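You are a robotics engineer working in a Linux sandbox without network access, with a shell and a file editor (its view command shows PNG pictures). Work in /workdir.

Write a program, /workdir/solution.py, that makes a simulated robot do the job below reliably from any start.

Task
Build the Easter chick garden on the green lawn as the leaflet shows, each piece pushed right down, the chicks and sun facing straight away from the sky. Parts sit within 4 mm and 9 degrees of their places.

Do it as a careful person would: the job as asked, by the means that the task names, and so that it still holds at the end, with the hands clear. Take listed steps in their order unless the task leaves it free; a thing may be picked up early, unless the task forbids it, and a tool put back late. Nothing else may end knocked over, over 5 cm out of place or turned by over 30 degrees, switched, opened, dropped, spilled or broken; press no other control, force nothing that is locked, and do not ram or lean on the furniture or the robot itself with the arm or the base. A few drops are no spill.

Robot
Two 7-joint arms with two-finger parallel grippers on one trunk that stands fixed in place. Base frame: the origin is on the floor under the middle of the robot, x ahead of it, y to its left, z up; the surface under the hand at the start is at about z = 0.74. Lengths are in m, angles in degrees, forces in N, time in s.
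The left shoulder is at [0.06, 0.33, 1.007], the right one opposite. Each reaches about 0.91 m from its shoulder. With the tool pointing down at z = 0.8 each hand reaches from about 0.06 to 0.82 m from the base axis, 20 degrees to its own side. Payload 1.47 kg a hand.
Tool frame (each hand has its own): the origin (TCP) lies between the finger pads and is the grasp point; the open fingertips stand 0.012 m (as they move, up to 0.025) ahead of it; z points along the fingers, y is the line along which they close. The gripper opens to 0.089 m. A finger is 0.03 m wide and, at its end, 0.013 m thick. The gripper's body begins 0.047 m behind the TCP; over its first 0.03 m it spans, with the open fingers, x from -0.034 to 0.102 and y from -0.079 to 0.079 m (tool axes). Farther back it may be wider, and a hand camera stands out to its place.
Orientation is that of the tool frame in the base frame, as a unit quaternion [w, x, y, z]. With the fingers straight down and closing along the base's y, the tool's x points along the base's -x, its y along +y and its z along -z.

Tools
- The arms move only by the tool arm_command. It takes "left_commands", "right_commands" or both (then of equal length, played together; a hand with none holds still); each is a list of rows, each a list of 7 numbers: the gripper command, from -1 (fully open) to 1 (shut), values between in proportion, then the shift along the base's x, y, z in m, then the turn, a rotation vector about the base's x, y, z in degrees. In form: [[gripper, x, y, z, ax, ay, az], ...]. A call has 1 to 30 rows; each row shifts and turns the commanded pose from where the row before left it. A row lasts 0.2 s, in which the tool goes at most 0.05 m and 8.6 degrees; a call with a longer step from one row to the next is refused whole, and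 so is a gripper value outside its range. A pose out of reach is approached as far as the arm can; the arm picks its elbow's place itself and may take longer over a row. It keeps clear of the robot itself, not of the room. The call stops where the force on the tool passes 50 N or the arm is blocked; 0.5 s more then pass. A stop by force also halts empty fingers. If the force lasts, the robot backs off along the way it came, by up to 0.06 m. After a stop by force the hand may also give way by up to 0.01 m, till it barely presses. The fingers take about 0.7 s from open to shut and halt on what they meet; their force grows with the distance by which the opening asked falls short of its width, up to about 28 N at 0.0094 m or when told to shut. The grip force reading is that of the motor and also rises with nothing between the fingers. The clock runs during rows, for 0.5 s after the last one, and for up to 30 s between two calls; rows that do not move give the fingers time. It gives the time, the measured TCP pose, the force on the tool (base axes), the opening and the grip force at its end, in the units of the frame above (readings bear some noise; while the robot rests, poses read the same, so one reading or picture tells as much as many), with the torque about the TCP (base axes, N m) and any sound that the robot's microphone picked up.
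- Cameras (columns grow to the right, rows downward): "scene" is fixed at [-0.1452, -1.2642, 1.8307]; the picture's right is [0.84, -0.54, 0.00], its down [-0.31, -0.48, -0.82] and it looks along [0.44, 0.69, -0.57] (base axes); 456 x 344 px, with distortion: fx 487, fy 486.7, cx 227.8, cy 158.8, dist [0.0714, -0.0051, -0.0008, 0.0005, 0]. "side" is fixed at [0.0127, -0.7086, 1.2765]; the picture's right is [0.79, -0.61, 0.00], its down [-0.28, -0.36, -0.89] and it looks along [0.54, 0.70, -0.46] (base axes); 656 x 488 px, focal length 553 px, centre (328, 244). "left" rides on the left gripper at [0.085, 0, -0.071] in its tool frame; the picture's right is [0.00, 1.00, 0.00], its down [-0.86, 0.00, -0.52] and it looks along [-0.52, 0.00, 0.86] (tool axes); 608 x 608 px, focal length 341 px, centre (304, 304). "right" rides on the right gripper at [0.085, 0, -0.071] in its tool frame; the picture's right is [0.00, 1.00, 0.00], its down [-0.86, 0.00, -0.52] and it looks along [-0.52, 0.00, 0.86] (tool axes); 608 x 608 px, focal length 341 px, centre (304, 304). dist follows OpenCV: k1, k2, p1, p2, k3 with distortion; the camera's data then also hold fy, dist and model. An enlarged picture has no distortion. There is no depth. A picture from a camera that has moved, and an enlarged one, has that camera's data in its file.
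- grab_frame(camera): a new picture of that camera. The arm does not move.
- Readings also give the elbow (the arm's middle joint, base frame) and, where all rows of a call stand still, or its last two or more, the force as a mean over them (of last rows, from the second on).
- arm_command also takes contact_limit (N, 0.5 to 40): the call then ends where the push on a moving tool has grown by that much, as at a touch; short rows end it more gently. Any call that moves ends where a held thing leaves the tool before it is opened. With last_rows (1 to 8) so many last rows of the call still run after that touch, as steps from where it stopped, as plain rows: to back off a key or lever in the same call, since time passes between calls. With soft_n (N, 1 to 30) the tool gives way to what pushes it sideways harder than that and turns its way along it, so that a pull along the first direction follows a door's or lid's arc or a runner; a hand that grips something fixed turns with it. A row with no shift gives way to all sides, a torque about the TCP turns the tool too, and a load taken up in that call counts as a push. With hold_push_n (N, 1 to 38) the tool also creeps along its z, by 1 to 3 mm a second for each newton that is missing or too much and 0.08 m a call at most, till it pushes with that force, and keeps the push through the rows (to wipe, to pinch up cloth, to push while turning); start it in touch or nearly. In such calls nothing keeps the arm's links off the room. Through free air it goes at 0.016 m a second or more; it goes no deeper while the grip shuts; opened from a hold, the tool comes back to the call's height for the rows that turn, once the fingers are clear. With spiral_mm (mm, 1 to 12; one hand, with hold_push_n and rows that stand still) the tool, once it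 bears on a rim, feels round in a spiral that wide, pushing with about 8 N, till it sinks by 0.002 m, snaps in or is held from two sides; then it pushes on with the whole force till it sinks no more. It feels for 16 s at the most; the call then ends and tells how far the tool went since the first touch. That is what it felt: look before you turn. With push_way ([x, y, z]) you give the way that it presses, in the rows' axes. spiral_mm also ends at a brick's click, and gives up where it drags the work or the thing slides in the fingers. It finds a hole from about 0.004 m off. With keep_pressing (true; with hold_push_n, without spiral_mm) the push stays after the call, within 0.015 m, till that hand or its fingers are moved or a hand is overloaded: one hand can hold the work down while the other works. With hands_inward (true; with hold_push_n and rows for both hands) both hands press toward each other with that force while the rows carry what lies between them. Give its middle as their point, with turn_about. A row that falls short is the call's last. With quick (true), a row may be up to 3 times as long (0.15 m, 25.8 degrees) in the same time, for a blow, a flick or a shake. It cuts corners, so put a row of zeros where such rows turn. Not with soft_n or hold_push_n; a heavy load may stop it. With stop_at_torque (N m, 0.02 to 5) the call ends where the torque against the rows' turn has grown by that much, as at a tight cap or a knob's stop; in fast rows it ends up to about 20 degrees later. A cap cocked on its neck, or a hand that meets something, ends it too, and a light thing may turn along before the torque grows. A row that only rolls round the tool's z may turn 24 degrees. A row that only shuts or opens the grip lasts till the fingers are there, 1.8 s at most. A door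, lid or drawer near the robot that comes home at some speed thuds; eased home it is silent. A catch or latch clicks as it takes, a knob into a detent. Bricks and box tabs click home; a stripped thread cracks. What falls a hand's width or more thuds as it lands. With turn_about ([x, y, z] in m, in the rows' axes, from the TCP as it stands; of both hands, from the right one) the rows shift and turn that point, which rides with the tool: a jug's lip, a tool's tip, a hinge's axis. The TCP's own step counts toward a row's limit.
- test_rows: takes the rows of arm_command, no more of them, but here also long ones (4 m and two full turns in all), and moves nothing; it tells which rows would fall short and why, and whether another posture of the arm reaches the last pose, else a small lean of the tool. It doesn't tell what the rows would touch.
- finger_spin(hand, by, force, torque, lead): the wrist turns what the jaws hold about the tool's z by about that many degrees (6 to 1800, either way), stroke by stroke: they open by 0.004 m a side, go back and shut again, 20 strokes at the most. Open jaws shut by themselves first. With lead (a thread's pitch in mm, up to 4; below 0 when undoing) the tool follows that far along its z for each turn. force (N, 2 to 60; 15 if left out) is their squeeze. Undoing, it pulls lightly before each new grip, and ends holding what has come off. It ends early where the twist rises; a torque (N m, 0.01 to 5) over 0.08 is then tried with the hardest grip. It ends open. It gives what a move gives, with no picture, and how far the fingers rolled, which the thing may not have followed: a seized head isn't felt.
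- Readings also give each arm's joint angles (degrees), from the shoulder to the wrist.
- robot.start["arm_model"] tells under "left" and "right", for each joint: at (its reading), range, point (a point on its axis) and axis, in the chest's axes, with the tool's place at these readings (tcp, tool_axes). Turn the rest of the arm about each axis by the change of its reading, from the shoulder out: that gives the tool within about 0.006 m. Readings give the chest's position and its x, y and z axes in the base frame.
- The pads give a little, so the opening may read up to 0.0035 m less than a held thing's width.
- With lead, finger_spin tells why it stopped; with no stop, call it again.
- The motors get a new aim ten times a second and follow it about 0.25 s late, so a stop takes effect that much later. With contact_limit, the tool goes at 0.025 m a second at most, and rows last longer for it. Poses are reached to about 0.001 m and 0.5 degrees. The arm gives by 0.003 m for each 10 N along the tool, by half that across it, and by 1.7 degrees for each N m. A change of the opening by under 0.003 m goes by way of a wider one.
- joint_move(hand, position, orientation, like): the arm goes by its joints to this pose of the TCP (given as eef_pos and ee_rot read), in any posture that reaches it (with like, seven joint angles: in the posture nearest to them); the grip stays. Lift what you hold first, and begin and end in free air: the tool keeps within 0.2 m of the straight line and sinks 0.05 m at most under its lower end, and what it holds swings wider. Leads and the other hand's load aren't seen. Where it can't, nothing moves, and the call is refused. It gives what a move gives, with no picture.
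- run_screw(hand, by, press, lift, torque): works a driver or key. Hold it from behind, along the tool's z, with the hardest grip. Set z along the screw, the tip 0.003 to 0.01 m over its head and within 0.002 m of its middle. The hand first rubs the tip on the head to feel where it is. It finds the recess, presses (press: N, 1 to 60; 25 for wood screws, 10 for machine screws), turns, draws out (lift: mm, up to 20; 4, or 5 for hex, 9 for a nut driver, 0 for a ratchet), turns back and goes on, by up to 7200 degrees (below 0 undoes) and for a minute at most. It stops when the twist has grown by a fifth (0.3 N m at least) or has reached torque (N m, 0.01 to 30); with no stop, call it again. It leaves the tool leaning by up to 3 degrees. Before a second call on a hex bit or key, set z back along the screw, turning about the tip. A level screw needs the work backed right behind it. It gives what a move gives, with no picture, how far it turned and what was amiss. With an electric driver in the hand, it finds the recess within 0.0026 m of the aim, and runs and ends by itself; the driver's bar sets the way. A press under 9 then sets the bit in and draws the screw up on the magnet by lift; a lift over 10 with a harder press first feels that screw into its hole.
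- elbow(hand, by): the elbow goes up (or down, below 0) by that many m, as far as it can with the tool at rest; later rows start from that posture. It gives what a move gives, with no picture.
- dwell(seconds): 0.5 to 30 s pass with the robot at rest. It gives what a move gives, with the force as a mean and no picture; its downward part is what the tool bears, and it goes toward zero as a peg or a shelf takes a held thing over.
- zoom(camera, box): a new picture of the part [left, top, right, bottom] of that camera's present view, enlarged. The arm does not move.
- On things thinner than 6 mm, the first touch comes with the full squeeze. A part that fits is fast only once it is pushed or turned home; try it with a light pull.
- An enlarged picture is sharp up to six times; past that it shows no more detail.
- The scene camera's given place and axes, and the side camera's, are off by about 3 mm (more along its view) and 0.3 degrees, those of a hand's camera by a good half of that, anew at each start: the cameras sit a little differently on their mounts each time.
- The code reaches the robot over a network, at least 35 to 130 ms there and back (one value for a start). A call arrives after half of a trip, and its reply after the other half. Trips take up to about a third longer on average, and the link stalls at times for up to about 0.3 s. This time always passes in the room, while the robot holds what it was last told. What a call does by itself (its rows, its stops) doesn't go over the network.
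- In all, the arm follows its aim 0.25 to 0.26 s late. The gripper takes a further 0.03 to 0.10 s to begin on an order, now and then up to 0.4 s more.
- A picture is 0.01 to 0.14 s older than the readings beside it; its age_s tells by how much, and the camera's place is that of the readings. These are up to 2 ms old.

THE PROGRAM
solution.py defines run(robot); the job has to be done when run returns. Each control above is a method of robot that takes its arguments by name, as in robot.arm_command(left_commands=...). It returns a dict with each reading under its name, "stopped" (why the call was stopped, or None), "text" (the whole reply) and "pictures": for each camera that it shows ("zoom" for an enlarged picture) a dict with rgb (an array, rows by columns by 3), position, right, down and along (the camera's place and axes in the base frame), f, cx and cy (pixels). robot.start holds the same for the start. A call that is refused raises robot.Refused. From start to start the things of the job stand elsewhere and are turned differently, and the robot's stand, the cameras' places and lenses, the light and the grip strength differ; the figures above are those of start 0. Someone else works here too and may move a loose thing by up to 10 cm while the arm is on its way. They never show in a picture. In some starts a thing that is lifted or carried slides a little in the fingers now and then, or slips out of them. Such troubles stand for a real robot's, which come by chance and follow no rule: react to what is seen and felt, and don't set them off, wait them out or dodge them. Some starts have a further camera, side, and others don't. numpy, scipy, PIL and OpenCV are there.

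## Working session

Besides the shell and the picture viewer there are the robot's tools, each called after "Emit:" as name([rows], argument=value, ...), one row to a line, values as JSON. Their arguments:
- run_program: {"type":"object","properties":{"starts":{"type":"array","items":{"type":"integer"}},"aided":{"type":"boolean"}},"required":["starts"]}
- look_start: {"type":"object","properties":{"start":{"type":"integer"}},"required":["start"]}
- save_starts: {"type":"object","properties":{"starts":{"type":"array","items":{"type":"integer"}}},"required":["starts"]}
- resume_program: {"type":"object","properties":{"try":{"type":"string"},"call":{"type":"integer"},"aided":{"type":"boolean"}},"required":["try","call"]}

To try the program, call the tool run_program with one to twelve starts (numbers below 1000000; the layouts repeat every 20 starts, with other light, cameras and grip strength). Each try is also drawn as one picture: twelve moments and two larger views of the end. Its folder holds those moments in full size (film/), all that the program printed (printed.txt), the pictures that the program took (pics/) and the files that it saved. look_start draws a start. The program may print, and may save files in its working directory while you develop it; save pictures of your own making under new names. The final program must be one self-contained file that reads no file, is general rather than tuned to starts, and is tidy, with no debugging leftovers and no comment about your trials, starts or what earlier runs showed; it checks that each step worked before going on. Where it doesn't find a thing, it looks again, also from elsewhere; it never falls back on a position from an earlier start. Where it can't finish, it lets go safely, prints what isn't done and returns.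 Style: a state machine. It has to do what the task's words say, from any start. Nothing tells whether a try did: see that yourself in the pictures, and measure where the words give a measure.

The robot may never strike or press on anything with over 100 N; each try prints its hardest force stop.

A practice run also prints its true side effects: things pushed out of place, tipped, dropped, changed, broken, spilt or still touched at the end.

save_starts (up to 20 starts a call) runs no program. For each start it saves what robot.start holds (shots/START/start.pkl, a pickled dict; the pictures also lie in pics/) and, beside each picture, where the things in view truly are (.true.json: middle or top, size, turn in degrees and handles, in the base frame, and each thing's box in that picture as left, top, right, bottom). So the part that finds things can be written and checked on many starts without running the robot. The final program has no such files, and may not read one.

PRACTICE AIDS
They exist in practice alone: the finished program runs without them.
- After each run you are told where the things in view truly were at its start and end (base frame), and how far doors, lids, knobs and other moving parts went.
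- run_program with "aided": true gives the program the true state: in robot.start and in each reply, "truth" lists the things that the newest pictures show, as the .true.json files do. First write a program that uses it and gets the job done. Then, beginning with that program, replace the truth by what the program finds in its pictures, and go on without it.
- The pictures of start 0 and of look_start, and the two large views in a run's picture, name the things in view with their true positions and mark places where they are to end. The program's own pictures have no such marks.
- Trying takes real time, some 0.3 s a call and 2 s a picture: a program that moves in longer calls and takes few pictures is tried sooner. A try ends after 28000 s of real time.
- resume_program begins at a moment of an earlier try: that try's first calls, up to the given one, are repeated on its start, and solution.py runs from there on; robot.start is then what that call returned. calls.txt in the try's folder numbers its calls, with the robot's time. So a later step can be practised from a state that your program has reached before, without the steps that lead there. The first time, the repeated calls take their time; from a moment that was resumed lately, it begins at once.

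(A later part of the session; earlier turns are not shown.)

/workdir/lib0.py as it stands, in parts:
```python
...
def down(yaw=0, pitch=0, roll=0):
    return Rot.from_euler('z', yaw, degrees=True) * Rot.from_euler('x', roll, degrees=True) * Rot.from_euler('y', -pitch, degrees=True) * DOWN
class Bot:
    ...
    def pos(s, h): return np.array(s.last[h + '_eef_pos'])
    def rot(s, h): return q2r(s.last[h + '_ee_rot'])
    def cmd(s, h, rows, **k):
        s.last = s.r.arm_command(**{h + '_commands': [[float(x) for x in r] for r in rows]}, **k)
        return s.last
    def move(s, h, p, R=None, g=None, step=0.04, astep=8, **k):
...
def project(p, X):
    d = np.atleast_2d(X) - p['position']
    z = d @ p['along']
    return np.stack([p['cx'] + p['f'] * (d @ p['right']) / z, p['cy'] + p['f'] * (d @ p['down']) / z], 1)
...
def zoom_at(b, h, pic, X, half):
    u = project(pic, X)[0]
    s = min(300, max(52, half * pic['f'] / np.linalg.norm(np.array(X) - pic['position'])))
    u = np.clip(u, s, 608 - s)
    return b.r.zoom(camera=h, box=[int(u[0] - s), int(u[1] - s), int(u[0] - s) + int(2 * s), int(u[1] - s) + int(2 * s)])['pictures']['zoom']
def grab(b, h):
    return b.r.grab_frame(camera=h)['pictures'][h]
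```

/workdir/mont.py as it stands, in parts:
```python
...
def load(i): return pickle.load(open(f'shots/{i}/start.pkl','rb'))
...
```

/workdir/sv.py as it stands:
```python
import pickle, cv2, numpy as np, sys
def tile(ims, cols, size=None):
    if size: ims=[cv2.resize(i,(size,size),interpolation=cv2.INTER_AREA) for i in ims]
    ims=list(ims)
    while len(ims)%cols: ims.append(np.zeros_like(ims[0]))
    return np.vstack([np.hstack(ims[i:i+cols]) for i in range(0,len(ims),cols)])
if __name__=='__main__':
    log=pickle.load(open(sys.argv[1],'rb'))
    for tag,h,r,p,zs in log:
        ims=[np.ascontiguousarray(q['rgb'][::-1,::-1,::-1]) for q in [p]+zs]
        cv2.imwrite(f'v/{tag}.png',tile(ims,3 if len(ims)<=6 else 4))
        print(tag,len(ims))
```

View /workdir/v/a.png

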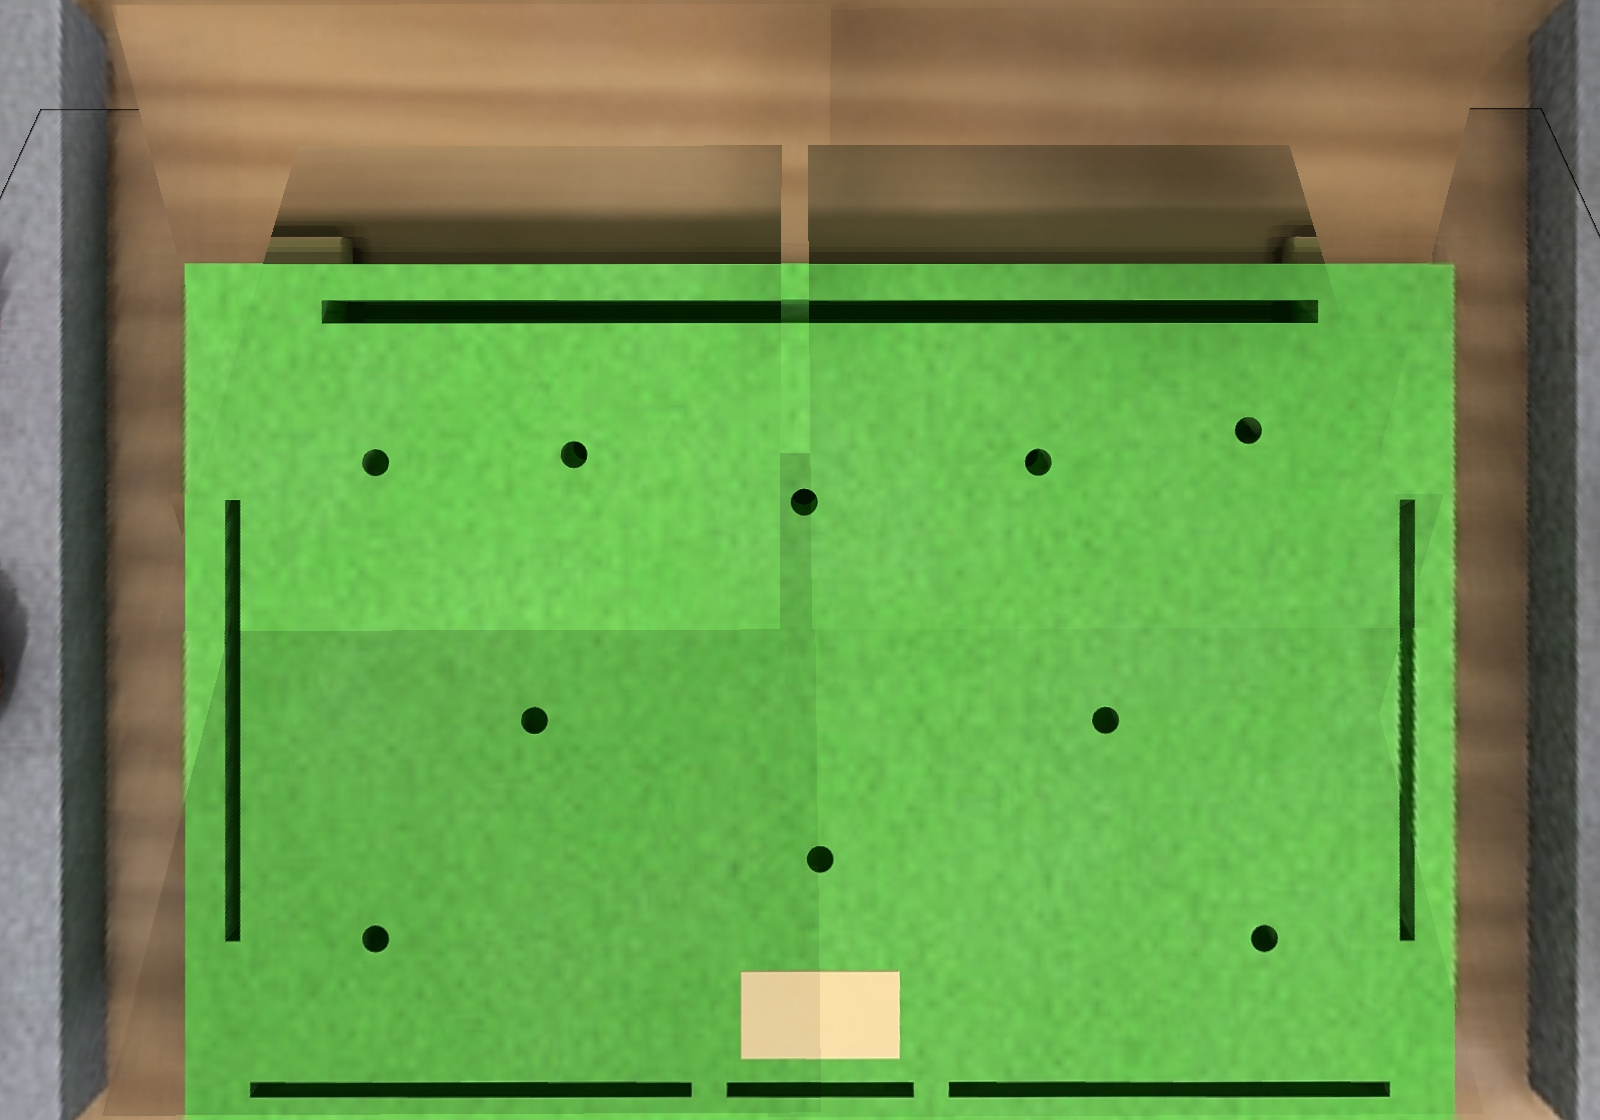

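```bash
cd /workdir; cat lib0.py > solution.py; cat >> solution.py <<'EOF'
def run(robot):
    b = Bot(robot)
    log = []
    def shot(h, tag, targets=()):
        r = robot.dwell(seconds=0.8)
        p = grab(b, h)
        log.append((tag, h, {k: v for k, v in r.items() if k != 'pictures'}, p, [zoom_at(b, h, p, X, s) for X, s in targets]))
    b.move('left', [0.45, 0.22, 1.0], down(0))
    b.move('right', [0.45, -0.25, 1.05], down(-90))
    b.move('right', [0.45, -0.15, 0.96], down(-90, -75))
    for yaw in (0, 90):
        b.move('left', [0.45, 0.22, 1.0], down(yaw))
        for g in ((-1, 1) if yaw == 0 else (-1, -0.3, 0.2, 0.5, 0.8, 1)):
            b.g['left'] = g
            r = b.cmd('left', [[g, 0, 0, 0, 0, 0, 0]] * 5)
            print(g, r['left_finger_gap'], r['left_grip_force'], r['clock'])
            shot('right', f'g{yaw}_{g}', [((0.45, 0.22, 1.06), 0.125)])
    pickle.dump(log, open('survey.pkl', 'wb'))
EOF
```

```text
(no output)
```

Emit:
run_program(starts=[4])

```text
start 4: the program ran to its end; ended at 39 s after 37 calls; force stops 0; side effects: none; picture: runs/005_start4/film.png
truly, at the start (base frame, m): sky backdrop middle [0.58, 0.367, 0.822], turned 0.0 degrees; foam sun middle [0.71, 0.215, 0.825], turned -90.0 degrees; picket panel middle [0.655, 0.321, 0.787], turned 0.0 degrees; picket panel middle [0.505, 0.321, 0.787], turned 0.0 degrees; picket panel middle [0.655, 0.276, 0.787], turned 0.0 degrees; picket panel middle [0.505, 0.276, 0.787], turned 0.0 degrees; card wicket middle [0.639, 0.215, 0.787], turned -90.0 degrees; raffia nest middle [0.55, 0.212, 0.772], turned -90.0 degrees; striped egg middle [0.46, 0.212, 0.783], turned -90.0 degrees; foam tulip middle [0.456, -0.405, 0.787], turned -90.0 degrees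; foam tulip middle [0.58, -0.405, 0.787], turned -90.0 degrees; foam tulip middle [0.704, -0.405, 0.787], turned -90.0 degrees; foam tulip middle [0.518, -0.405, 0.787], turned -90.0 degrees; foam tulip middle [0.642, -0.405, 0.787], turned -90.0 degrees; chick body middle [0.471, -0.261, 0.783], turned -70.0 degrees; chick head middle [0.466, -0.337, 0.776], turned -120.0 degrees
truly, at the end (base frame, m): sky backdrop middle [0.58, 0.367, 0.822], turned 0.0 degrees; foam sun middle [0.71, 0.215, 0.825], turned -90.0 degrees; picket panel middle [0.655, 0.321, 0.787], turned 0.0 degrees; picket panel middle [0.505, 0.321, 0.787], turned 0.0 degrees; picket panel middle [0.655, 0.276, 0.787], turned 0.0 degrees; picket panel middle [0.505, 0.276, 0.787], turned 0.0 degrees; card wicket middle [0.639, 0.215, 0.787], turned -90.0 degrees; raffia nest middle [0.55, 0.212, 0.772], turned -90.0 degrees; striped egg middle [0.46, 0.212, 0.783], turned -90.0 degrees; foam tulip middle [0.456, -0.405, 0.787], turned -90.0 degrees; foam tulip middle [0.58, -0.405, 0.787], turned -90.0 degrees; foam tulip middle [0.704, -0.405, 0.787], turned -90.0 degrees; foam tulip middle [0.518, -0.405, 0.787], turned -90.0 degrees; foam tulip middle [0.642, -0.405, 0.787], turned -90.0 degrees; chick body middle [0.471, -0.261, 0.783], turned -70.0 degrees; chick head middle [0.466, -0.337, 0.776], turned -120.0 degrees
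move left [0.45 0.22 1.  ] err mm [ 0.3 -0.4 -0.2] aerr [0.11 0.11 0.  ] None [36.3, -14.2, -18.8, 125.5, -4.8, 68.1, -160.1] [0.9, -0.2, 0.4] 1.0 []
move right [ 0.45 -0.25  1.05] err mm [-0.4 -1.1 -0.2] aerr [0.08 0.24 0.16] None [26.9, -16.3, -13.6, 119.6, -3.6, 76.4, -75.1] [1.0, 0.0, -0.3] 4.0 []
move right [ 0.45 -0.15  0.96] err mm [-0.4  0.4  0.1] aerr [-0.39 -0.29 -0.3 ] None [34.0, 3.4, -41.5, 138.0, 76.3, 84.3, -141.3] [-0.2, -0.6, 0.8] 6.6 []
move left [0.45 0.22 1.  ] err mm [ 0.6  0.4 -0.1] aerr [ 0.    0.   -0.11] None [36.3, -14.2, -18.8, 125.5, -4.9, 68.1, -160.1] [-0.1, -0.4, 0.7] 7.5 []
-1 0.089 0.0 9.1
1 0.0 23.0 13.2
move left [0.45 0.22 1.  ] err mm [-0.3  0.   0.3] aerr [-0.    0.   -0.32] None [25.7, -13.7, -9.1, 125.6, -2.3, 68.0, -72.1] [-0.2, -0.1, 1.2] 18.0 []
-1 0.0889 0.0 20.2
-0.3 0.058 0.0 23.7
0.2 0.036 0.1 27.2
0.5 0.0216 0.2 30.8
0.8 0.0099 0.1 34.3
1 0.0001 22.7 37.8
```

```bash
cd /workdir; cat > an3.py <<'EOF'
import pickle, numpy as np, cv2
from lib0 import *
log=pickle.load(open('runs/005_start4/survey.pkl','rb'))
ims=[]
for tag,h,r,p,zs in log:
    if tag not in ('g0_1','g90_-1','g90_-0.3','g90_0.5','g90_1','g0_-1'): continue
    q=zs[0]; T=np.array(r['left_eef_pos']); res=0.0004
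    a=np.arange(-0.12,0.12,res); b=np.arange(0.19,-0.05,-res)
    A,B=np.meshgrid(a,b)
    X=T+np.stack([A.ravel(),0*A.ravel(),B.ravel()],1)
    u=project(q,X).reshape(*A.shape,2).astype(np.float32)-.5
    im=cv2.remap(q['rgb'],u[...,0],u[...,1],cv2.INTER_LINEAR)
    im=(255*(im/255.)**0.7).astype(np.uint8)[...,::-1].copy()
    ov=im.copy()
    for k in range(-12,13,2):
        cv2.line(ov,(int((k*.01+.12)/res),0),(int((k*.01+.12)/res),600),(0,0,255),1); cv2.putText(im,str(k*10),(int((k*.01+.12)/res)+2,595),0,0.4,(255,0,0))
    for k in range(-4,19,2):
        cv2.line(ov,(0,int((.19-k*.01)/res)),(600,int((.19-k*.01)/res)),(0,0,255),1); cv2.putText(im,str(k*10),(2,int((.19-k*.01)/res)-2),0,0.4,(255,0,0))
    im=cv2.addWeighted(im,.75,ov,.25,0); cv2.putText(im,tag,(400,20),0,.7,(0,0,0))
    ims.append(im); print(q['position']-T)
from sv import tile
cv2.imwrite('v/a.png',tile(ims,3))
EOF
python3 an3.py
```

```text
[-0.0018 -0.4161  0.0608]
[-0.0017 -0.4161  0.0608]
[-0.0011 -0.4164  0.0605]
[-0.0011 -0.4163  0.0605]
[-0.0012 -0.4164  0.0605]
[-0.0011 -0.4163  0.0605]
```

View /workdir/v/a.png

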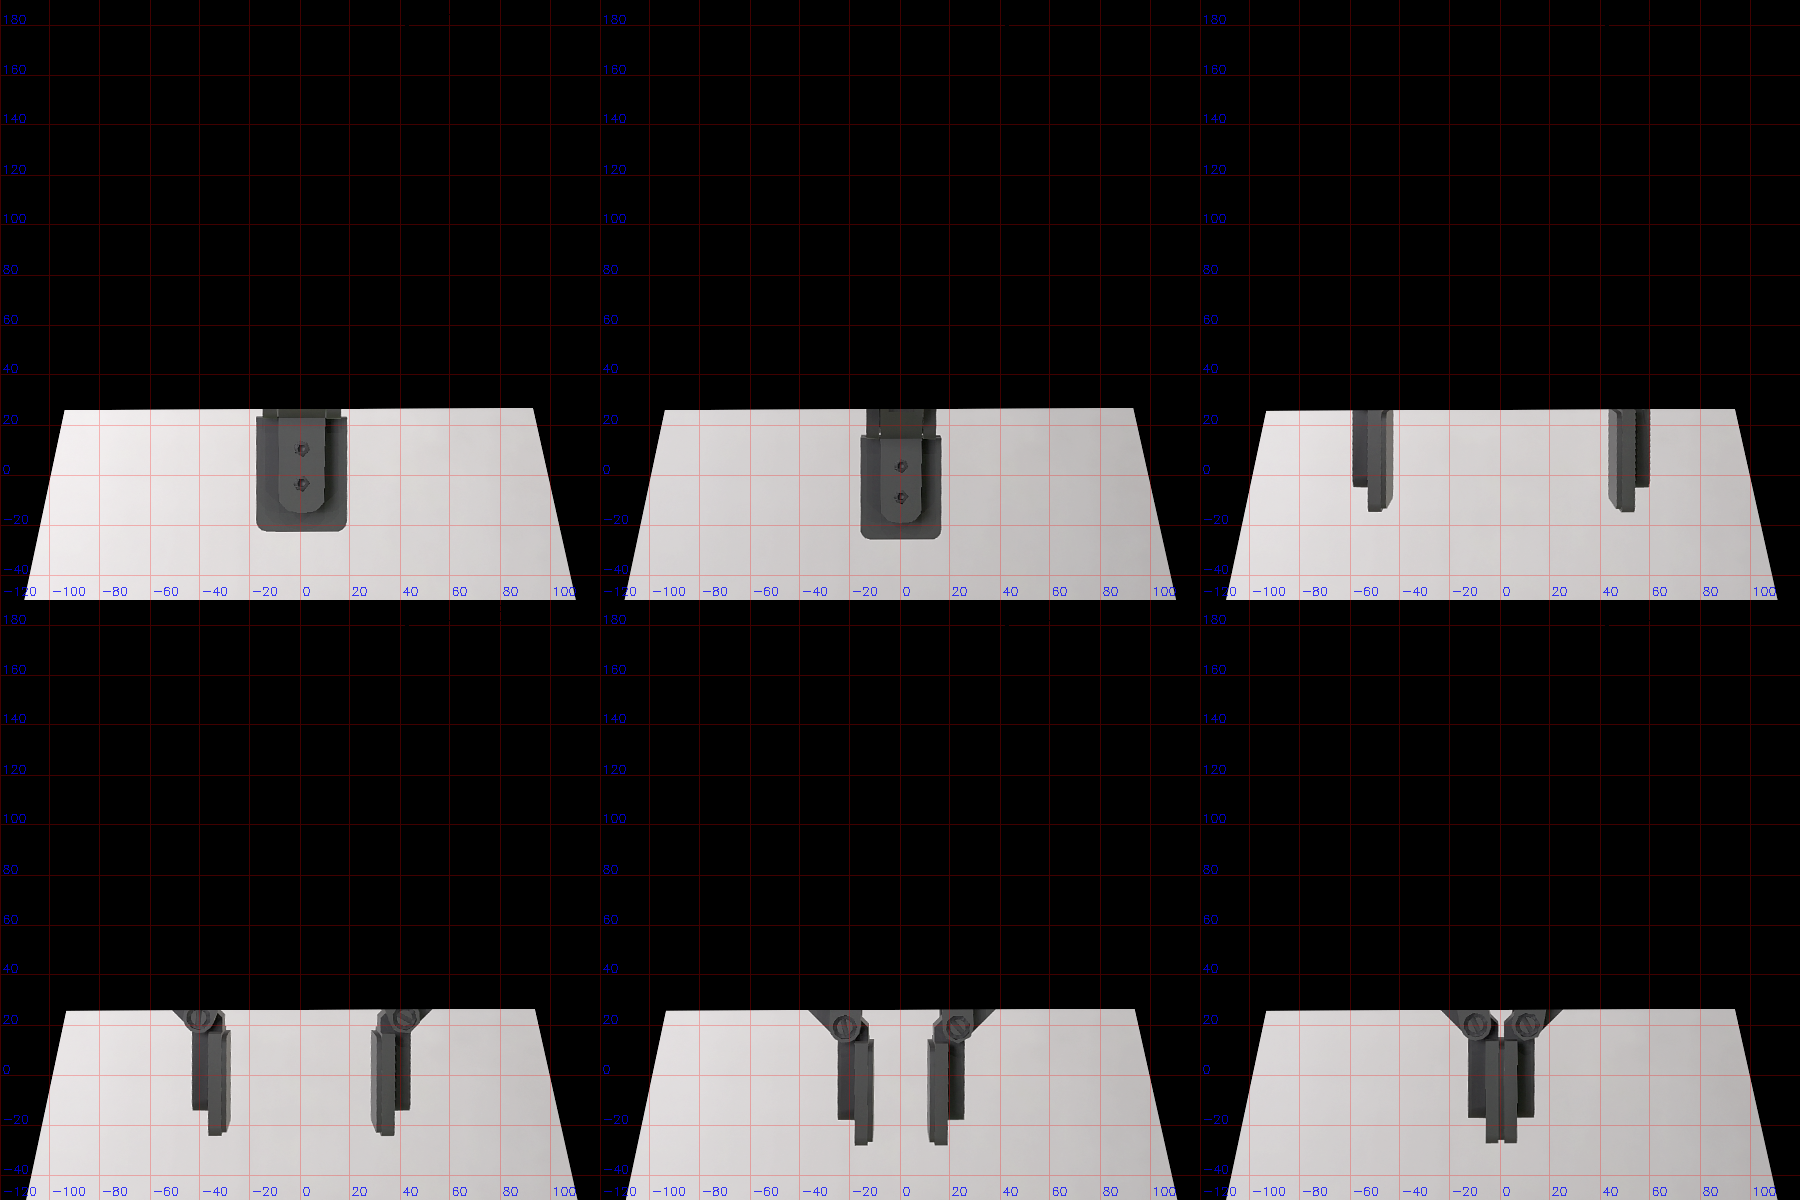

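```bash
cd /workdir; sed -i 's/down(-90, -75)/down(-90, -110)/; s/\[0.45, -0.15, 0.96\]/[0.45, -0.12, 1.02]/; s/(-1, -0.3, 0.2, 0.5, 0.8, 1)/(-1, -0.3, 0.5, 1)/' solution.py
```

```text
(no output)
```

Emit:
run_program(starts=[4])

```text
start 4: the program ran to its end; ended at 33 s after 29 calls; force stops 0; side effects: none; picture: runs/006_start4/film.png
truly, at the start (base frame, m): sky backdrop middle [0.58, 0.367, 0.822], turned 0.0 degrees; foam sun middle [0.71, 0.215, 0.825], turned -90.0 degrees; picket panel middle [0.655, 0.321, 0.787], turned 0.0 degrees; picket panel middle [0.505, 0.321, 0.787], turned 0.0 degrees; picket panel middle [0.655, 0.276, 0.787], turned 0.0 degrees; picket panel middle [0.505, 0.276, 0.787], turned 0.0 degrees; card wicket middle [0.639, 0.215, 0.787], turned -90.0 degrees; raffia nest middle [0.55, 0.212, 0.772], turned -90.0 degrees; striped egg middle [0.46, 0.212, 0.783], turned -90.0 degrees; foam tulip middle [0.456, -0.405, 0.787], turned -90.0 degrees; foam tulip middle [0.58, -0.405, 0.787], turned -90.0 degrees; foam tulip middle [0.704, -0.405, 0.787], turned -90.0 degrees; foam tulip middle [0.518, -0.405, 0.787], turned -90.0 degrees; foam tulip middle [0.642, -0.405, 0.787], turned -90.0 degrees; chick body middle [0.471, -0.261, 0.783], turned -70.0 degrees; chick head middle [0.466, -0.337, 0.776], turned -120.0 degrees
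truly, at the end (base frame, m): sky backdrop middle [0.58, 0.367, 0.822], turned 0.0 degrees; foam sun middle [0.71, 0.215, 0.825], turned -90.0 degrees; picket panel middle [0.655, 0.321, 0.787], turned 0.0 degrees; picket panel middle [0.505, 0.321, 0.787], turned 0.0 degrees; picket panel middle [0.655, 0.276, 0.787], turned 0.0 degrees; picket panel middle [0.505, 0.276, 0.787], turned 0.0 degrees; card wicket middle [0.639, 0.215, 0.787], turned -90.0 degrees; raffia nest middle [0.55, 0.212, 0.772], turned -90.0 degrees; striped egg middle [0.46, 0.212, 0.783], turned -90.0 degrees; foam tulip middle [0.456, -0.405, 0.787], turned -90.0 degrees; foam tulip middle [0.58, -0.405, 0.787], turned -90.0 degrees; foam tulip middle [0.704, -0.405, 0.787], turned -90.0 degrees; foam tulip middle [0.518, -0.405, 0.787], turned -90.0 degrees; foam tulip middle [0.642, -0.405, 0.787], turned -90.0 degrees; chick body middle [0.471, -0.261, 0.783], turned -70.0 degrees; chick head middle [0.466, -0.337, 0.776], turned -120.0 degrees
move left [0.45 0.22 1.  ] err mm [ 0.3 -0.4 -0.2] aerr [0.11 0.11 0.  ] None [36.3, -14.2, -18.8, 125.5, -4.8, 68.1, -160.1] [0.9, -0.2, 0.4] 1.0 []
move right [ 0.45 -0.25  1.05] err mm [-0.4 -1.1 -0.2] aerr [0.08 0.24 0.16] None [26.9, -16.3, -13.6, 119.6, -3.6, 76.4, -75.1] [1.0, 0.0, -0.3] 4.0 []
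move right [ 0.45 -0.12  1.02] err mm [-0.7 -0.1  0. ] aerr [-0.21 -0.19 -0.15] None [33.6, 22.2, -42.6, 137.4, 100.4, 123.9, -150.7] [-0.1, -0.5, 0.5] 7.6 []
move left [0.45 0.22 1.  ] err mm [0.3 0.1 0.1] aerr [0. 0. 0.] None [36.3, -14.3, -18.7, 125.5, -4.9, 68.1, -160.1] [0.6, -0.6, -0.8] 8.4 []
-1 0.089 0.1 10.1
1 0.0001 22.4 14.0
move left [0.45 0.22 1.  ] err mm [0.2 0.1 0.3] aerr [0.   0.   0.16] None [25.7, -13.6, -9.2, 125.5, -2.3, 68.0, -72.5] [0.9, 0.2, -0.6] 18.7 []
-1 0.0888 0.0 20.9
-0.3 0.058 0.1 24.6
0.5 0.0223 0.0 28.3
1 0.0 22.7 31.8
```

```bash
cd /workdir; sed -i 's/005_start4/006_start4/' an3.py; python3 an3.py
```

```text
[-0.0019 -0.4362  0.0765]
[-0.0019 -0.4362  0.0765]
[-0.0017 -0.4358  0.0762]
[-0.0017 -0.4358  0.0762]
[-0.0017 -0.4358  0.0762]
[-0.0017 -0.4358  0.0762]
```

View /workdir/v/a.png

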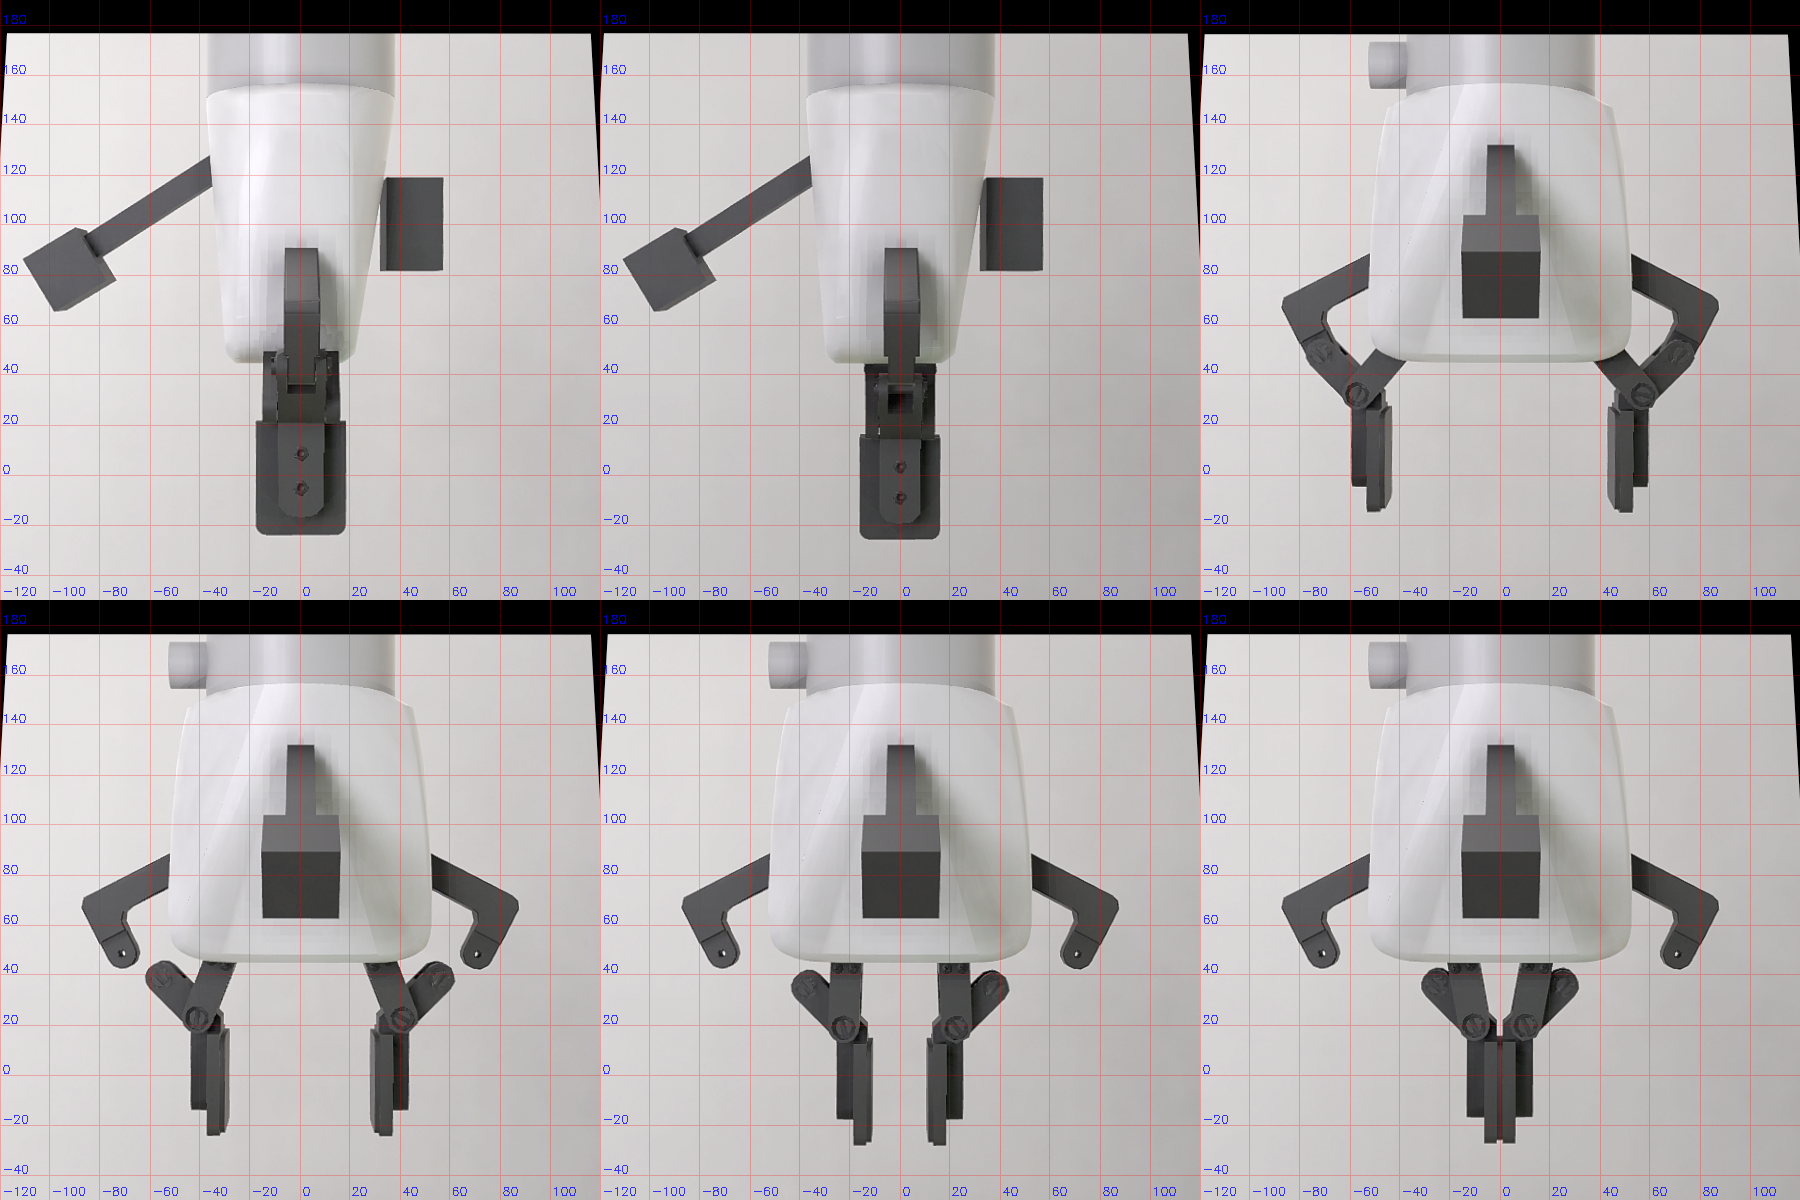

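```bash
cd /workdir; cat >> lib0.py <<'EOF'
def gap2g(w): return float(np.clip(1 - w / 0.0445, -1, 1))
def show(b, h, tag=''):
    r = b.last
    print(tag, 't', r['clock'], np.round(b.pos(h) * 1000, 1), r[h + '_ee_rot'], 'F', r.get(h + '_mean force', r[h + '_ft_force']), 'T', r[h + '_torque'], 'gap', r[h + '_finger_gap'], r[h + '_grip_force'], r['stopped'], {k: v for k, v in r.items() if k not in ('text', 'pictures', 'stopped', 'clock', 'truth') and not k.startswith(('left', 'right', 'chest'))})
def step(b, h, d=(0, 0, 0), n=1, still=0, a=(0, 0, 0), **k):
    return b.cmd(h, [[b.g[h], *(np.array(d) / n), *(np.array(a) / n)]] * n + [[b.g[h], 0, 0, 0, 0, 0, 0]] * still, **k)
def fine(b, h, p, R, n=2):
    for i in range(n):
        step(b, h, np.array(p) - b.pos(h), a=(R * b.rot(h).inv()).as_rotvec(degrees=True), still=2)
    show(b, h, 'fine %s' % np.round((b.pos(h) - p) * 1000, 1))
def truth(r, name):
    print([(t['centre'], t['yaw'], t['tilt'], t['foot_top_z']) for t in r.get('truth', []) if t['name'] == name])
EOF
cat lib0.py > solution.py; cat >> solution.py <<'EOF'
def run(robot):
    b = Bot(robot)
    log = []
    def shot(h, tag, targets=()):
        p = grab(b, h)
        log.append((tag, h, {k: v for k, v in b.last.items() if k != 'pictures'}, p, [zoom_at(b, h, p, X, s) for X, s in targets]))
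    h = 'right'
    b.move('left', [0.42, 0.3, 1.05], down(10))
    R = down(-20)
    b.move(h, [0.456, -0.405, 0.95], R, g=gap2g(0.04))
    for i in range(3):
        b.last = robot.dwell(seconds=0.5); show(b, h, 'dwell')
    for i in range(3):
        step(b, h); show(b, h, 'zero')
    for d in ([.0002, 0, 0],) * 4 + ([-.0002, 0, 0],) * 4 + ([0, .0005, 0],) * 2 + ([0, -.0005, 0],) * 2 + ([0, 0, -.0003],) * 3:
        step(b, h, d, still=2); show(b, h, str(d))
    b.move(h, [0.456, -0.405, 0.86], R)
    fine(b, h, [0.456, -0.405, 0.86], R)
    b.move(h, [0.456, -0.405, 0.823], R, step=0.01)
    fine(b, h, [0.456, -0.405, 0.823], R)
    T = [((0.456, -0.405, 0.79), 0.04)]
    shot(h, 'pre', T)
    b.g[h] = 1
    step(b, h); show(b, h, 'closed')
    step(b, h, still=3); show(b, h, 'closed')
    shot(h, 'closed', T)
    for i in range(8):
        step(b, h, [0, 0, 0.002], still=2); show(b, h, 'lift')
    step(b, h, [0, 0, 0.08], n=4); show(b, h, 'lift')
    shot(h, 'held', [(b.pos(h) + [0, 0, -0.035], 0.04), ((0.456, -0.405, 0.767), 0.03)])
    tgt = np.array([0.4853, -0.137, 0.823 + 0.015 + 0.02])
    b.move(h, tgt + [0, 0, 0.07], R)
    b.move(h, tgt, R, step=0.02)
    fine(b, h, tgt, R)
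    shot(h, 'over', [(b.pos(h) + [0, 0, -0.06], 0.04)])
    for i in range(18):
        step(b, h, [0, 0, -0.0015], still=2); show(b, h, 'down')
        if b.last[h + '_mean force'][2] > 20: break
    shot(h, 'in', [(b.pos(h) + [0, 0, -0.04], 0.04)])
    b.g[h] = gap2g(0.04)
    step(b, h); show(b, h, 'open')
    step(b, h, [0, 0, 0.08], n=4); show(b, h, 'lift')
    shot(h, 'after', [((0.4853, -0.137, 0.81), 0.04)])
    pickle.dump(log, open('survey.pkl', 'wb'))
EOF
```

```text
(no output)
```

Emit:
run_program(starts=[4])

```text
start 4: the program ran to its end; ended at 84 s after 77 calls; force stops 0; side effects: none; picture: runs/007_start4/film.png
truly, at the start (base frame, m): sky backdrop middle [0.58, 0.367, 0.822], turned 0.0 degrees; foam sun middle [0.71, 0.215, 0.825], turned -90.0 degrees; picket panel middle [0.655, 0.321, 0.787], turned 0.0 degrees; picket panel middle [0.505, 0.321, 0.787], turned 0.0 degrees; picket panel middle [0.655, 0.276, 0.787], turned 0.0 degrees; picket panel middle [0.505, 0.276, 0.787], turned 0.0 degrees; card wicket middle [0.639, 0.215, 0.787], turned -90.0 degrees; raffia nest middle [0.55, 0.212, 0.772], turned -90.0 degrees; striped egg middle [0.46, 0.212, 0.783], turned -90.0 degrees; foam tulip middle [0.456, -0.405, 0.787], turned -90.0 degrees; foam tulip middle [0.58, -0.405, 0.787], turned -90.0 degrees; foam tulip middle [0.704, -0.405, 0.787], turned -90.0 degrees; foam tulip middle [0.518, -0.405, 0.787], turned -90.0 degrees; foam tulip middle [0.642, -0.405, 0.787], turned -90.0 degrees; chick body middle [0.471, -0.261, 0.783], turned -70.0 degrees; chick head middle [0.466, -0.337, 0.776], turned -120.0 degrees
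truly, at the end (base frame, m): sky backdrop middle [0.58, 0.367, 0.822], turned 0.0 degrees; foam sun middle [0.71, 0.215, 0.825], turned -90.0 degrees; picket panel middle [0.655, 0.321, 0.787], turned 0.0 degrees; picket panel middle [0.505, 0.321, 0.787], turned 0.0 degrees; picket panel middle [0.655, 0.276, 0.787], turned 0.0 degrees; picket panel middle [0.505, 0.276, 0.787], turned 0.0 degrees; card wicket middle [0.639, 0.215, 0.787], turned -90.0 degrees; raffia nest middle [0.55, 0.212, 0.772], turned -90.0 degrees; striped egg middle [0.46, 0.212, 0.783], turned -90.0 degrees; foam tulip middle [0.485, -0.137, 0.8], turned -91.0 degrees; foam tulip middle [0.58, -0.405, 0.787], turned -90.0 degrees; foam tulip middle [0.704, -0.405, 0.787], turned -90.0 degrees; foam tulip middle [0.518, -0.405, 0.787], turned -90.0 degrees; foam tulip middle [0.642, -0.405, 0.787], turned -90.0 degrees; chick body middle [0.471, -0.261, 0.783], turned -70.0 degrees; chick head middle [0.466, -0.337, 0.776], turned -120.0 degrees
wn t 61.4 [ 484.8 -137.3  855.7] [-0.004, 0.175, 0.984, 0.0] F [0.01, -0.14, 0.08] T [0.02, 0.01, 0.0] gap 0.0222 28.0 None {}
down t 62.6 [ 484.5 -137.3  853.5] [-0.004, 0.175, 0.984, 0.0] F [0.02, 0.05, -0.03] T [-0.04, -0.03, -0.03] gap 0.0222 28.4 None {}
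down t 63.9 [ 484.5 -137.5  852.5] [-0.004, 0.175, 0.984, 0.0] F [-0.17, 0.59, -0.27] T [-0.02, -0.01, 0.0] gap 0.0222 27.9 None {}
down t 65.0 [ 484.6 -137.5  851.5] [-0.004, 0.175, 0.984, 0.0] F [-0.1, 0.06, -0.35] T [-0.01, 0.03, -0.01] gap 0.0222 28.2 None {}
down t 66.2 [ 484.9 -137.2  850. ] [-0.002, 0.175, 0.984, 0.0] F [0.77, 0.11, 0.59] T [0.0, -0.09, 0.03] gap 0.0222 27.4 None {}
down t 67.5 [ 485.  -137.   847.8] [-0.003, 0.176, 0.984, 0.001] F [0.96, 0.14, -0.12] T [-0.01, -0.05, 0.0] gap 0.0222 27.8 None {}
down t 68.7 [ 485.  -137.1  846.6] [-0.004, 0.176, 0.984, 0.0] F [0.84, -0.08, -0.09] T [0.01, -0.02, -0.02] gap 0.0222 28.5 None {}
down t 69.8 [ 485.2 -137.1  845.8] [-0.004, 0.176, 0.984, 0.0] F [0.22, -0.01, -0.27] T [0.02, -0.02, -0.01] gap 0.0222 27.5 None {}
down t 71.1 [ 485.1 -137.1  843.2] [-0.004, 0.176, 0.984, 0.0] F [0.45, 0.04, 0.33] T [0.01, -0.01, -0.01] gap 0.0222 27.6 None {}
down t 72.3 [ 485.  -137.2  842.5] [-0.004, 0.176, 0.984, 0.0] F [-0.28, -0.1, 0.22] T [0.03, -0.02, -0.03] gap 0.0222 27.7 None {}
down t 73.5 [ 484.8 -137.1  841.4] [-0.002, 0.175, 0.985, -0.001] F [1.39, -0.5, -0.08] T [-0.05, -0.13, -0.01] gap 0.0222 27.7 None {}
down t 74.7 [ 484.7 -137.3  839.7] [-0.002, 0.175, 0.984, 0.001] F [1.19, 0.91, 0.63] T [0.08, -0.04, -0.03] gap 0.0222 27.8 None {}
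down t 75.9 [ 484.9 -137.3  837.4] [-0.004, 0.175, 0.984, 0.001] F [0.76, 0.75, 0.2] T [0.02, 0.0, 0.01] gap 0.0222 27.3 None {}
down t 77.1 [ 484.6 -137.   836.8] [-0.002, 0.175, 0.984, 0.0] F [1.78, -0.28, 0.87] T [-0.04, -0.13, 0.01] gap 0.0222 28.0 None {}
down t 78.3 [ 484.9 -136.8  836.6] [-0.004, 0.175, 0.985, 0.0] F [0.02, -1.19, 4.81] T [-0.1, -0.01, -0.01] gap 0.0222 27.8 None {}
down t 79.5 [ 484.6 -136.9  836.6] [-0.002, 0.175, 0.985, 0.0] F [1.08, -0.81, 5.78] T [-0.06, -0.09, -0.01] gap 0.0222 27.9 None {}
down t 80.7 [ 484.8 -136.7  836.6] [-0.003, 0.175, 0.985, 0.0] F [-1.86, -2.0, 10.1] T [-0.11, 0.03, 0.02] gap 0.0222 28.7 None {}
open t 82.4 [ 484.7 -136.6  836.6] [-0.004, 0.175, 0.984, 0.0] F [0.45, 0.16, 0.25] T [-0.02, 0.0, -0.02] gap 0.0392 0.1 None {}
lift t 83.8 [ 484.2 -137.3  911.7] [-0.003, 0.175, 0.985, 0.0] F [-1.7, -0.3, -1.5] T [-0.01, -0.01, 0.01] gap 0.0392 0.1 None {}
```

```bash
cd /workdir; head -42 runs/007_start4/printed.txt | cut -c1-170; cat > sv2.py <<'EOF'
import pickle, cv2, numpy as np, sys
from sv import tile
log=pickle.load(open(sys.argv[1],'rb'))
size=int(sys.argv[2]); cols=int(sys.argv[3]); full=len(sys.argv)>4
ims=[]
for tag,h,r,p,zs in log:
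    for q in ([p] if full else [])+zs:
        im=cv2.resize(np.ascontiguousarray(q['rgb'][::-1,::-1,::-1]),(size,size),interpolation=cv2.INTER_AREA)
        cv2.putText(im,tag,(5,20),0,.6,(255,0,255),2); ims.append(im)
cv2.imwrite('v/a.png',tile(ims,cols))
EOF
python3 sv2.py runs/007_start4/survey.pkl 400 4
```

```text
move left [0.42 0.3  1.05] err mm [ 0.7 -0.4  0.7] aerr [0.22 0.13 0.24] None [31.0, -24.9, -21.5, 125.4, -8.8, 78.0, -156.9] [0.1, -0.2, -0.3] 1.4 []
move right [ 0.456 -0.405  0.95 ] err mm [ 1.2 -0.1 -0.3] aerr [-0.21  0.15 -0.3 ] None [30.4, -14.6, -38.8, 131.7, -10.3, 60.2, -162.6] [-0.1, -0.1, -0.3] 3.9 []
dwell t 5.0 [ 456.9 -404.9  949.1] [0.001, 0.171, 0.985, 0.001] F [0.18, -0.24, -0.24] T [-0.01, -0.02, 0.03] gap 0.0405 0.0 None {}
dwell t 6.1 [ 456.9 -405.   949.1] [0.001, 0.171, 0.985, 0.001] F [0.07, -0.24, -0.26] T [-0.03, -0.03, 0.01] gap 0.0405 0.1 None {}
dwell t 7.2 [ 456.9 -405.   949.1] [0.001, 0.171, 0.985, 0.001] F [-0.03, -0.09, -0.02] T [-0.01, 0.01, -0.01] gap 0.0405 0.1 None {}
zero t 8.0 [ 456.9 -405.   949.1] [0.001, 0.171, 0.985, 0.001] F [-0.27, -0.06, 0.3] T [0.01, -0.02, -0.01] gap 0.0405 0.0 None {}
zero t 8.8 [ 456.9 -405.   949.1] [0.001, 0.171, 0.985, 0.001] F [-0.04, -0.24, 0.14] T [0.01, -0.03, 0.02] gap 0.0405 0.1 None {}
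zero t 9.6 [ 456.9 -404.9  949.1] [0.001, 0.171, 0.985, 0.001] F [-0.03, 0.15, -0.17] T [-0.02, 0.01, 0.02] gap 0.0405 0.0 None {}
[0.0002, 0, 0] t 10.8 [ 456.9 -405.   949.1] [0.001, 0.171, 0.985, 0.001] F [0.02, 0.43, -0.05] T [-0.04, 0.02, 0.0] gap 0.0405 0.1 None {}
[0.0002, 0, 0] t 12.2 [ 456.9 -405.   949.1] [0.001, 0.171, 0.985, 0.001] F [-0.15, 0.05, 0.08] T [0.05, -0.04, -0.03] gap 0.0405 0.0 None {}
[0.0002, 0, 0] t 13.5 [ 456.9 -405.   949.1] [0.001, 0.171, 0.985, 0.001] F [-0.09, -0.27, -0.13] T [-0.03, -0.02, 0.03] gap 0.0405 0.0 None {}
[0.0002, 0, 0] t 14.7 [ 456.9 -405.   949.1] [0.001, 0.171, 0.985, 0.001] F [0.14, 0.01, -0.1] T [-0.01, -0.02, -0.03] gap 0.0405 0.0 None {}
[-0.0002, 0, 0] t 15.9 [ 457.1 -405.1  950. ] [0.001, 0.171, 0.985, 0.001] F [0.26, -0.04, -0.19] T [0.02, 0.0, 0.01] gap 0.0405 0.1 None {}
[-0.0002, 0, 0] t 17.1 [ 457.1 -405.1  949.9] [0.001, 0.171, 0.985, 0.001] F [0.03, 0.26, 0.13] T [0.02, 0.0, 0.02] gap 0.0405 0.0 None {}
[-0.0002, 0, 0] t 18.4 [ 456.6 -404.8  949.7] [0.001, 0.171, 0.985, 0.001] F [0.12, 0.28, -0.16] T [0.03, 0.01, -0.01] gap 0.0405 0.0 None {}
[-0.0002, 0, 0] t 19.6 [ 456.6 -404.8  949.6] [0.001, 0.171, 0.985, 0.001] F [0.06, -0.05, -0.48] T [-0.05, 0.0, 0.02] gap 0.0405 0.1 None {}
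[0, 0.0005, 0] t 20.8 [ 456.6 -404.8  949.6] [0.001, 0.171, 0.985, 0.001] F [0.46, -0.11, 0.05] T [-0.03, 0.01, -0.03] gap 0.0405 0.1 None {}
[0, 0.0005, 0] t 22.0 [ 455.5 -404.5  949.6] [0.001, 0.171, 0.985, 0.001] F [0.35, 0.25, -0.3] T [0.0, 0.01, 0.01] gap 0.0405 0.0 None {}
[0, -0.0005, 0] t 23.2 [ 455.5 -404.5  949.5] [0.001, 0.171, 0.985, 0.001] F [0.06, 0.05, -0.19] T [-0.01, 0.0, 0.01] gap 0.0405 0.0 None {}
[0, -0.0005, 0] t 24.5 [ 455.5 -404.5  949.5] [0.001, 0.171, 0.985, 0.001] F [0.19, 0.06, 0.01] T [-0.03, -0.02, 0.01] gap 0.0405 0.0 None {}
[0, 0, -0.0003] t 25.7 [ 455.5 -404.5  949.5] [0.001, 0.171, 0.985, 0.001] F [0.12, -0.09, -0.14] T [0.01, 0.04, 0.04] gap 0.0405 0.0 None {}
[0, 0, -0.0003] t 26.9 [ 455.5 -404.5  949.5] [0.001, 0.171, 0.985, 0.001] F [0.06, 0.12, 0.1] T [0.03, -0.02, 0.0] gap 0.0405 0.1 None {}
[0, 0, -0.0003] t 28.1 [ 456.3 -404.7  949. ] [0.001, 0.171, 0.985, 0.001] F [0.28, 0.09, -0.16] T [-0.02, -0.04, 0.02] gap 0.0405 0.0 None {}
move right [ 0.456 -0.405  0.86 ] err mm [-0.1  0.2 -0.7] aerr [0.02 0.11 0.15] None [31.2, -4.3, -41.9, 139.9, -4.1, 43.5, -167.4] [-0.2, 0.2, 0.2] 29.3 []
fine [-0.1  0.   0.5] t 31.9 [ 455.9 -405.   860.5] [0.0, 0.175, 0.985, 0.001] F [-0.01, -0.23, 0.45] T [-0.01, -0.04, -0.03] gap 0.0405 0.0 None {}
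move right [ 0.456 -0.405  0.823] err mm [ 1.2 -0.9 -0.5] aerr [ 0.36  0.05 -0.3 ] None [31.1, 2.5, -41.6, 141.5, 2.1, 36.8, -172.5] [0.6, -0.1, 0.3] 33.3 []
fine [0.7 0.  0.6] t 35.7 [ 456.7 -405.   823.6] [0.0, 0.175, 0.984, 0.001] F [0.15, 0.06, 0.09] T [0.0, -0.01, 0.0] gap 0.0405 0.0 None {}
closed t 37.0 [ 456.7 -405.   823.6] [0.0, 0.171, 0.985, 0.001] F [0.09, 0.17, -0.14] T [-0.04, -0.01, 0.01] gap 0.0222 28.1 None {}
closed t 38.4 [ 456.7 -405.   823.6] [0.0, 0.171, 0.985, 0.001] F [-0.17, -0.05, 0.18] T [-0.03, 0.01, 0.0] gap 0.0222 27.9 None {}
lift t 39.9 [ 456.3 -404.8  825.1] [0.0, 0.171, 0.985, 0.001] F [-0.13, -0.06, 0.09] T [0.01, 0.03, 0.01] gap 0.0222 28.3 None {}
lift t 41.1 [ 456.1 -405.5  827.4] [0.0, 0.171, 0.985, 0.001] F [0.17, 0.66, -0.4] T [-0.01, 0.02, 0.02] gap 0.0222 27.7 None {}
lift t 42.3 [ 456.1 -405.4  829.6] [0.0, 0.171, 0.985, 0.001] F [0.21, -0.09, -0.26] T [0.0, -0.02, 0.01] gap 0.0222 27.8 None {}
lift t 43.5 [ 455.8 -405.1  830.9] [0.003, 0.171, 0.985, 0.0] F [1.66, -0.06, -0.05] T [-0.01, -0.15, -0.02] gap 0.0222 27.8 None {}
lift t 44.8 [ 455.6 -404.9  832.6] [0.001, 0.171, 0.985, 0.001] F [1.28, -0.2, -0.57] T [-0.03, -0.08, 0.03] gap 0.0222 28.1 None {}
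lift t 46.0 [ 455.7 -405.6  835.1] [0.002, 0.171, 0.985, 0.002] F [1.91, 0.6, -0.23] T [0.07, -0.13, 0.02] gap 0.0222 28.1 None {}
lift t 47.2 [ 455.3 -405.   836.7] [0.003, 0.172, 0.985, 0.001] F [2.13, 0.07, -0.84] T [-0.05, -0.21, -0.01] gap 0.0222 27.8 None {}
lift t 48.4 [ 455.4 -405.1  838.9] [0.0, 0.171, 0.985, 0.001] F [-0.09, -0.2, -0.07] T [0.02, -0.01, -0.07] gap 0.0222 28.0 None {}
lift t 49.8 [ 454.9 -405.6  919.5] [0.0, 0.171, 0.985, 0.001] F [-0.1, 1.2, 0.0] T [0.01, 0.02, 0.0] gap 0.0222 28.3 None {}
move right [ 0.4853 -0.137   0.928 ] err mm [ 0.2  0.5 -0.1] aerr [ 0.09 -0.13  0.17] None [42.9, 2.0, -18.6, 121.4, 0.6, 56.7, -135.8] [0.1, 0.0, 0.4] 53.2 []
move right [ 0.4853 -0.137   0.858 ] err mm [0.4 0.3 0.3] aerr [ 0.09 -0.13  0.17] None [47.0, 8.7, -22.9, 126.4, 4.6, 45.7, -138.7] [0.5, 0.7, 1.2] 55.5 []
fine [-0.9 -0.4  0. ] t 58.7 [ 484.4 -137.4  858. ] [-0.004, 0.175, 0.984, 0.0] F [0.09, 0.02, -0.09] T [-0.02, -0.01, -0.01] gap 0.0222 28.2 None {}
down t 60.1 [ 484.4 -137.2  856.8] [-0.004, 0.175, 0.984, 0.0] F [-0.16, -0.04, -0.12] T [-0.01, 0.03, 0.01] gap 0.0222 27.7 None {}
```

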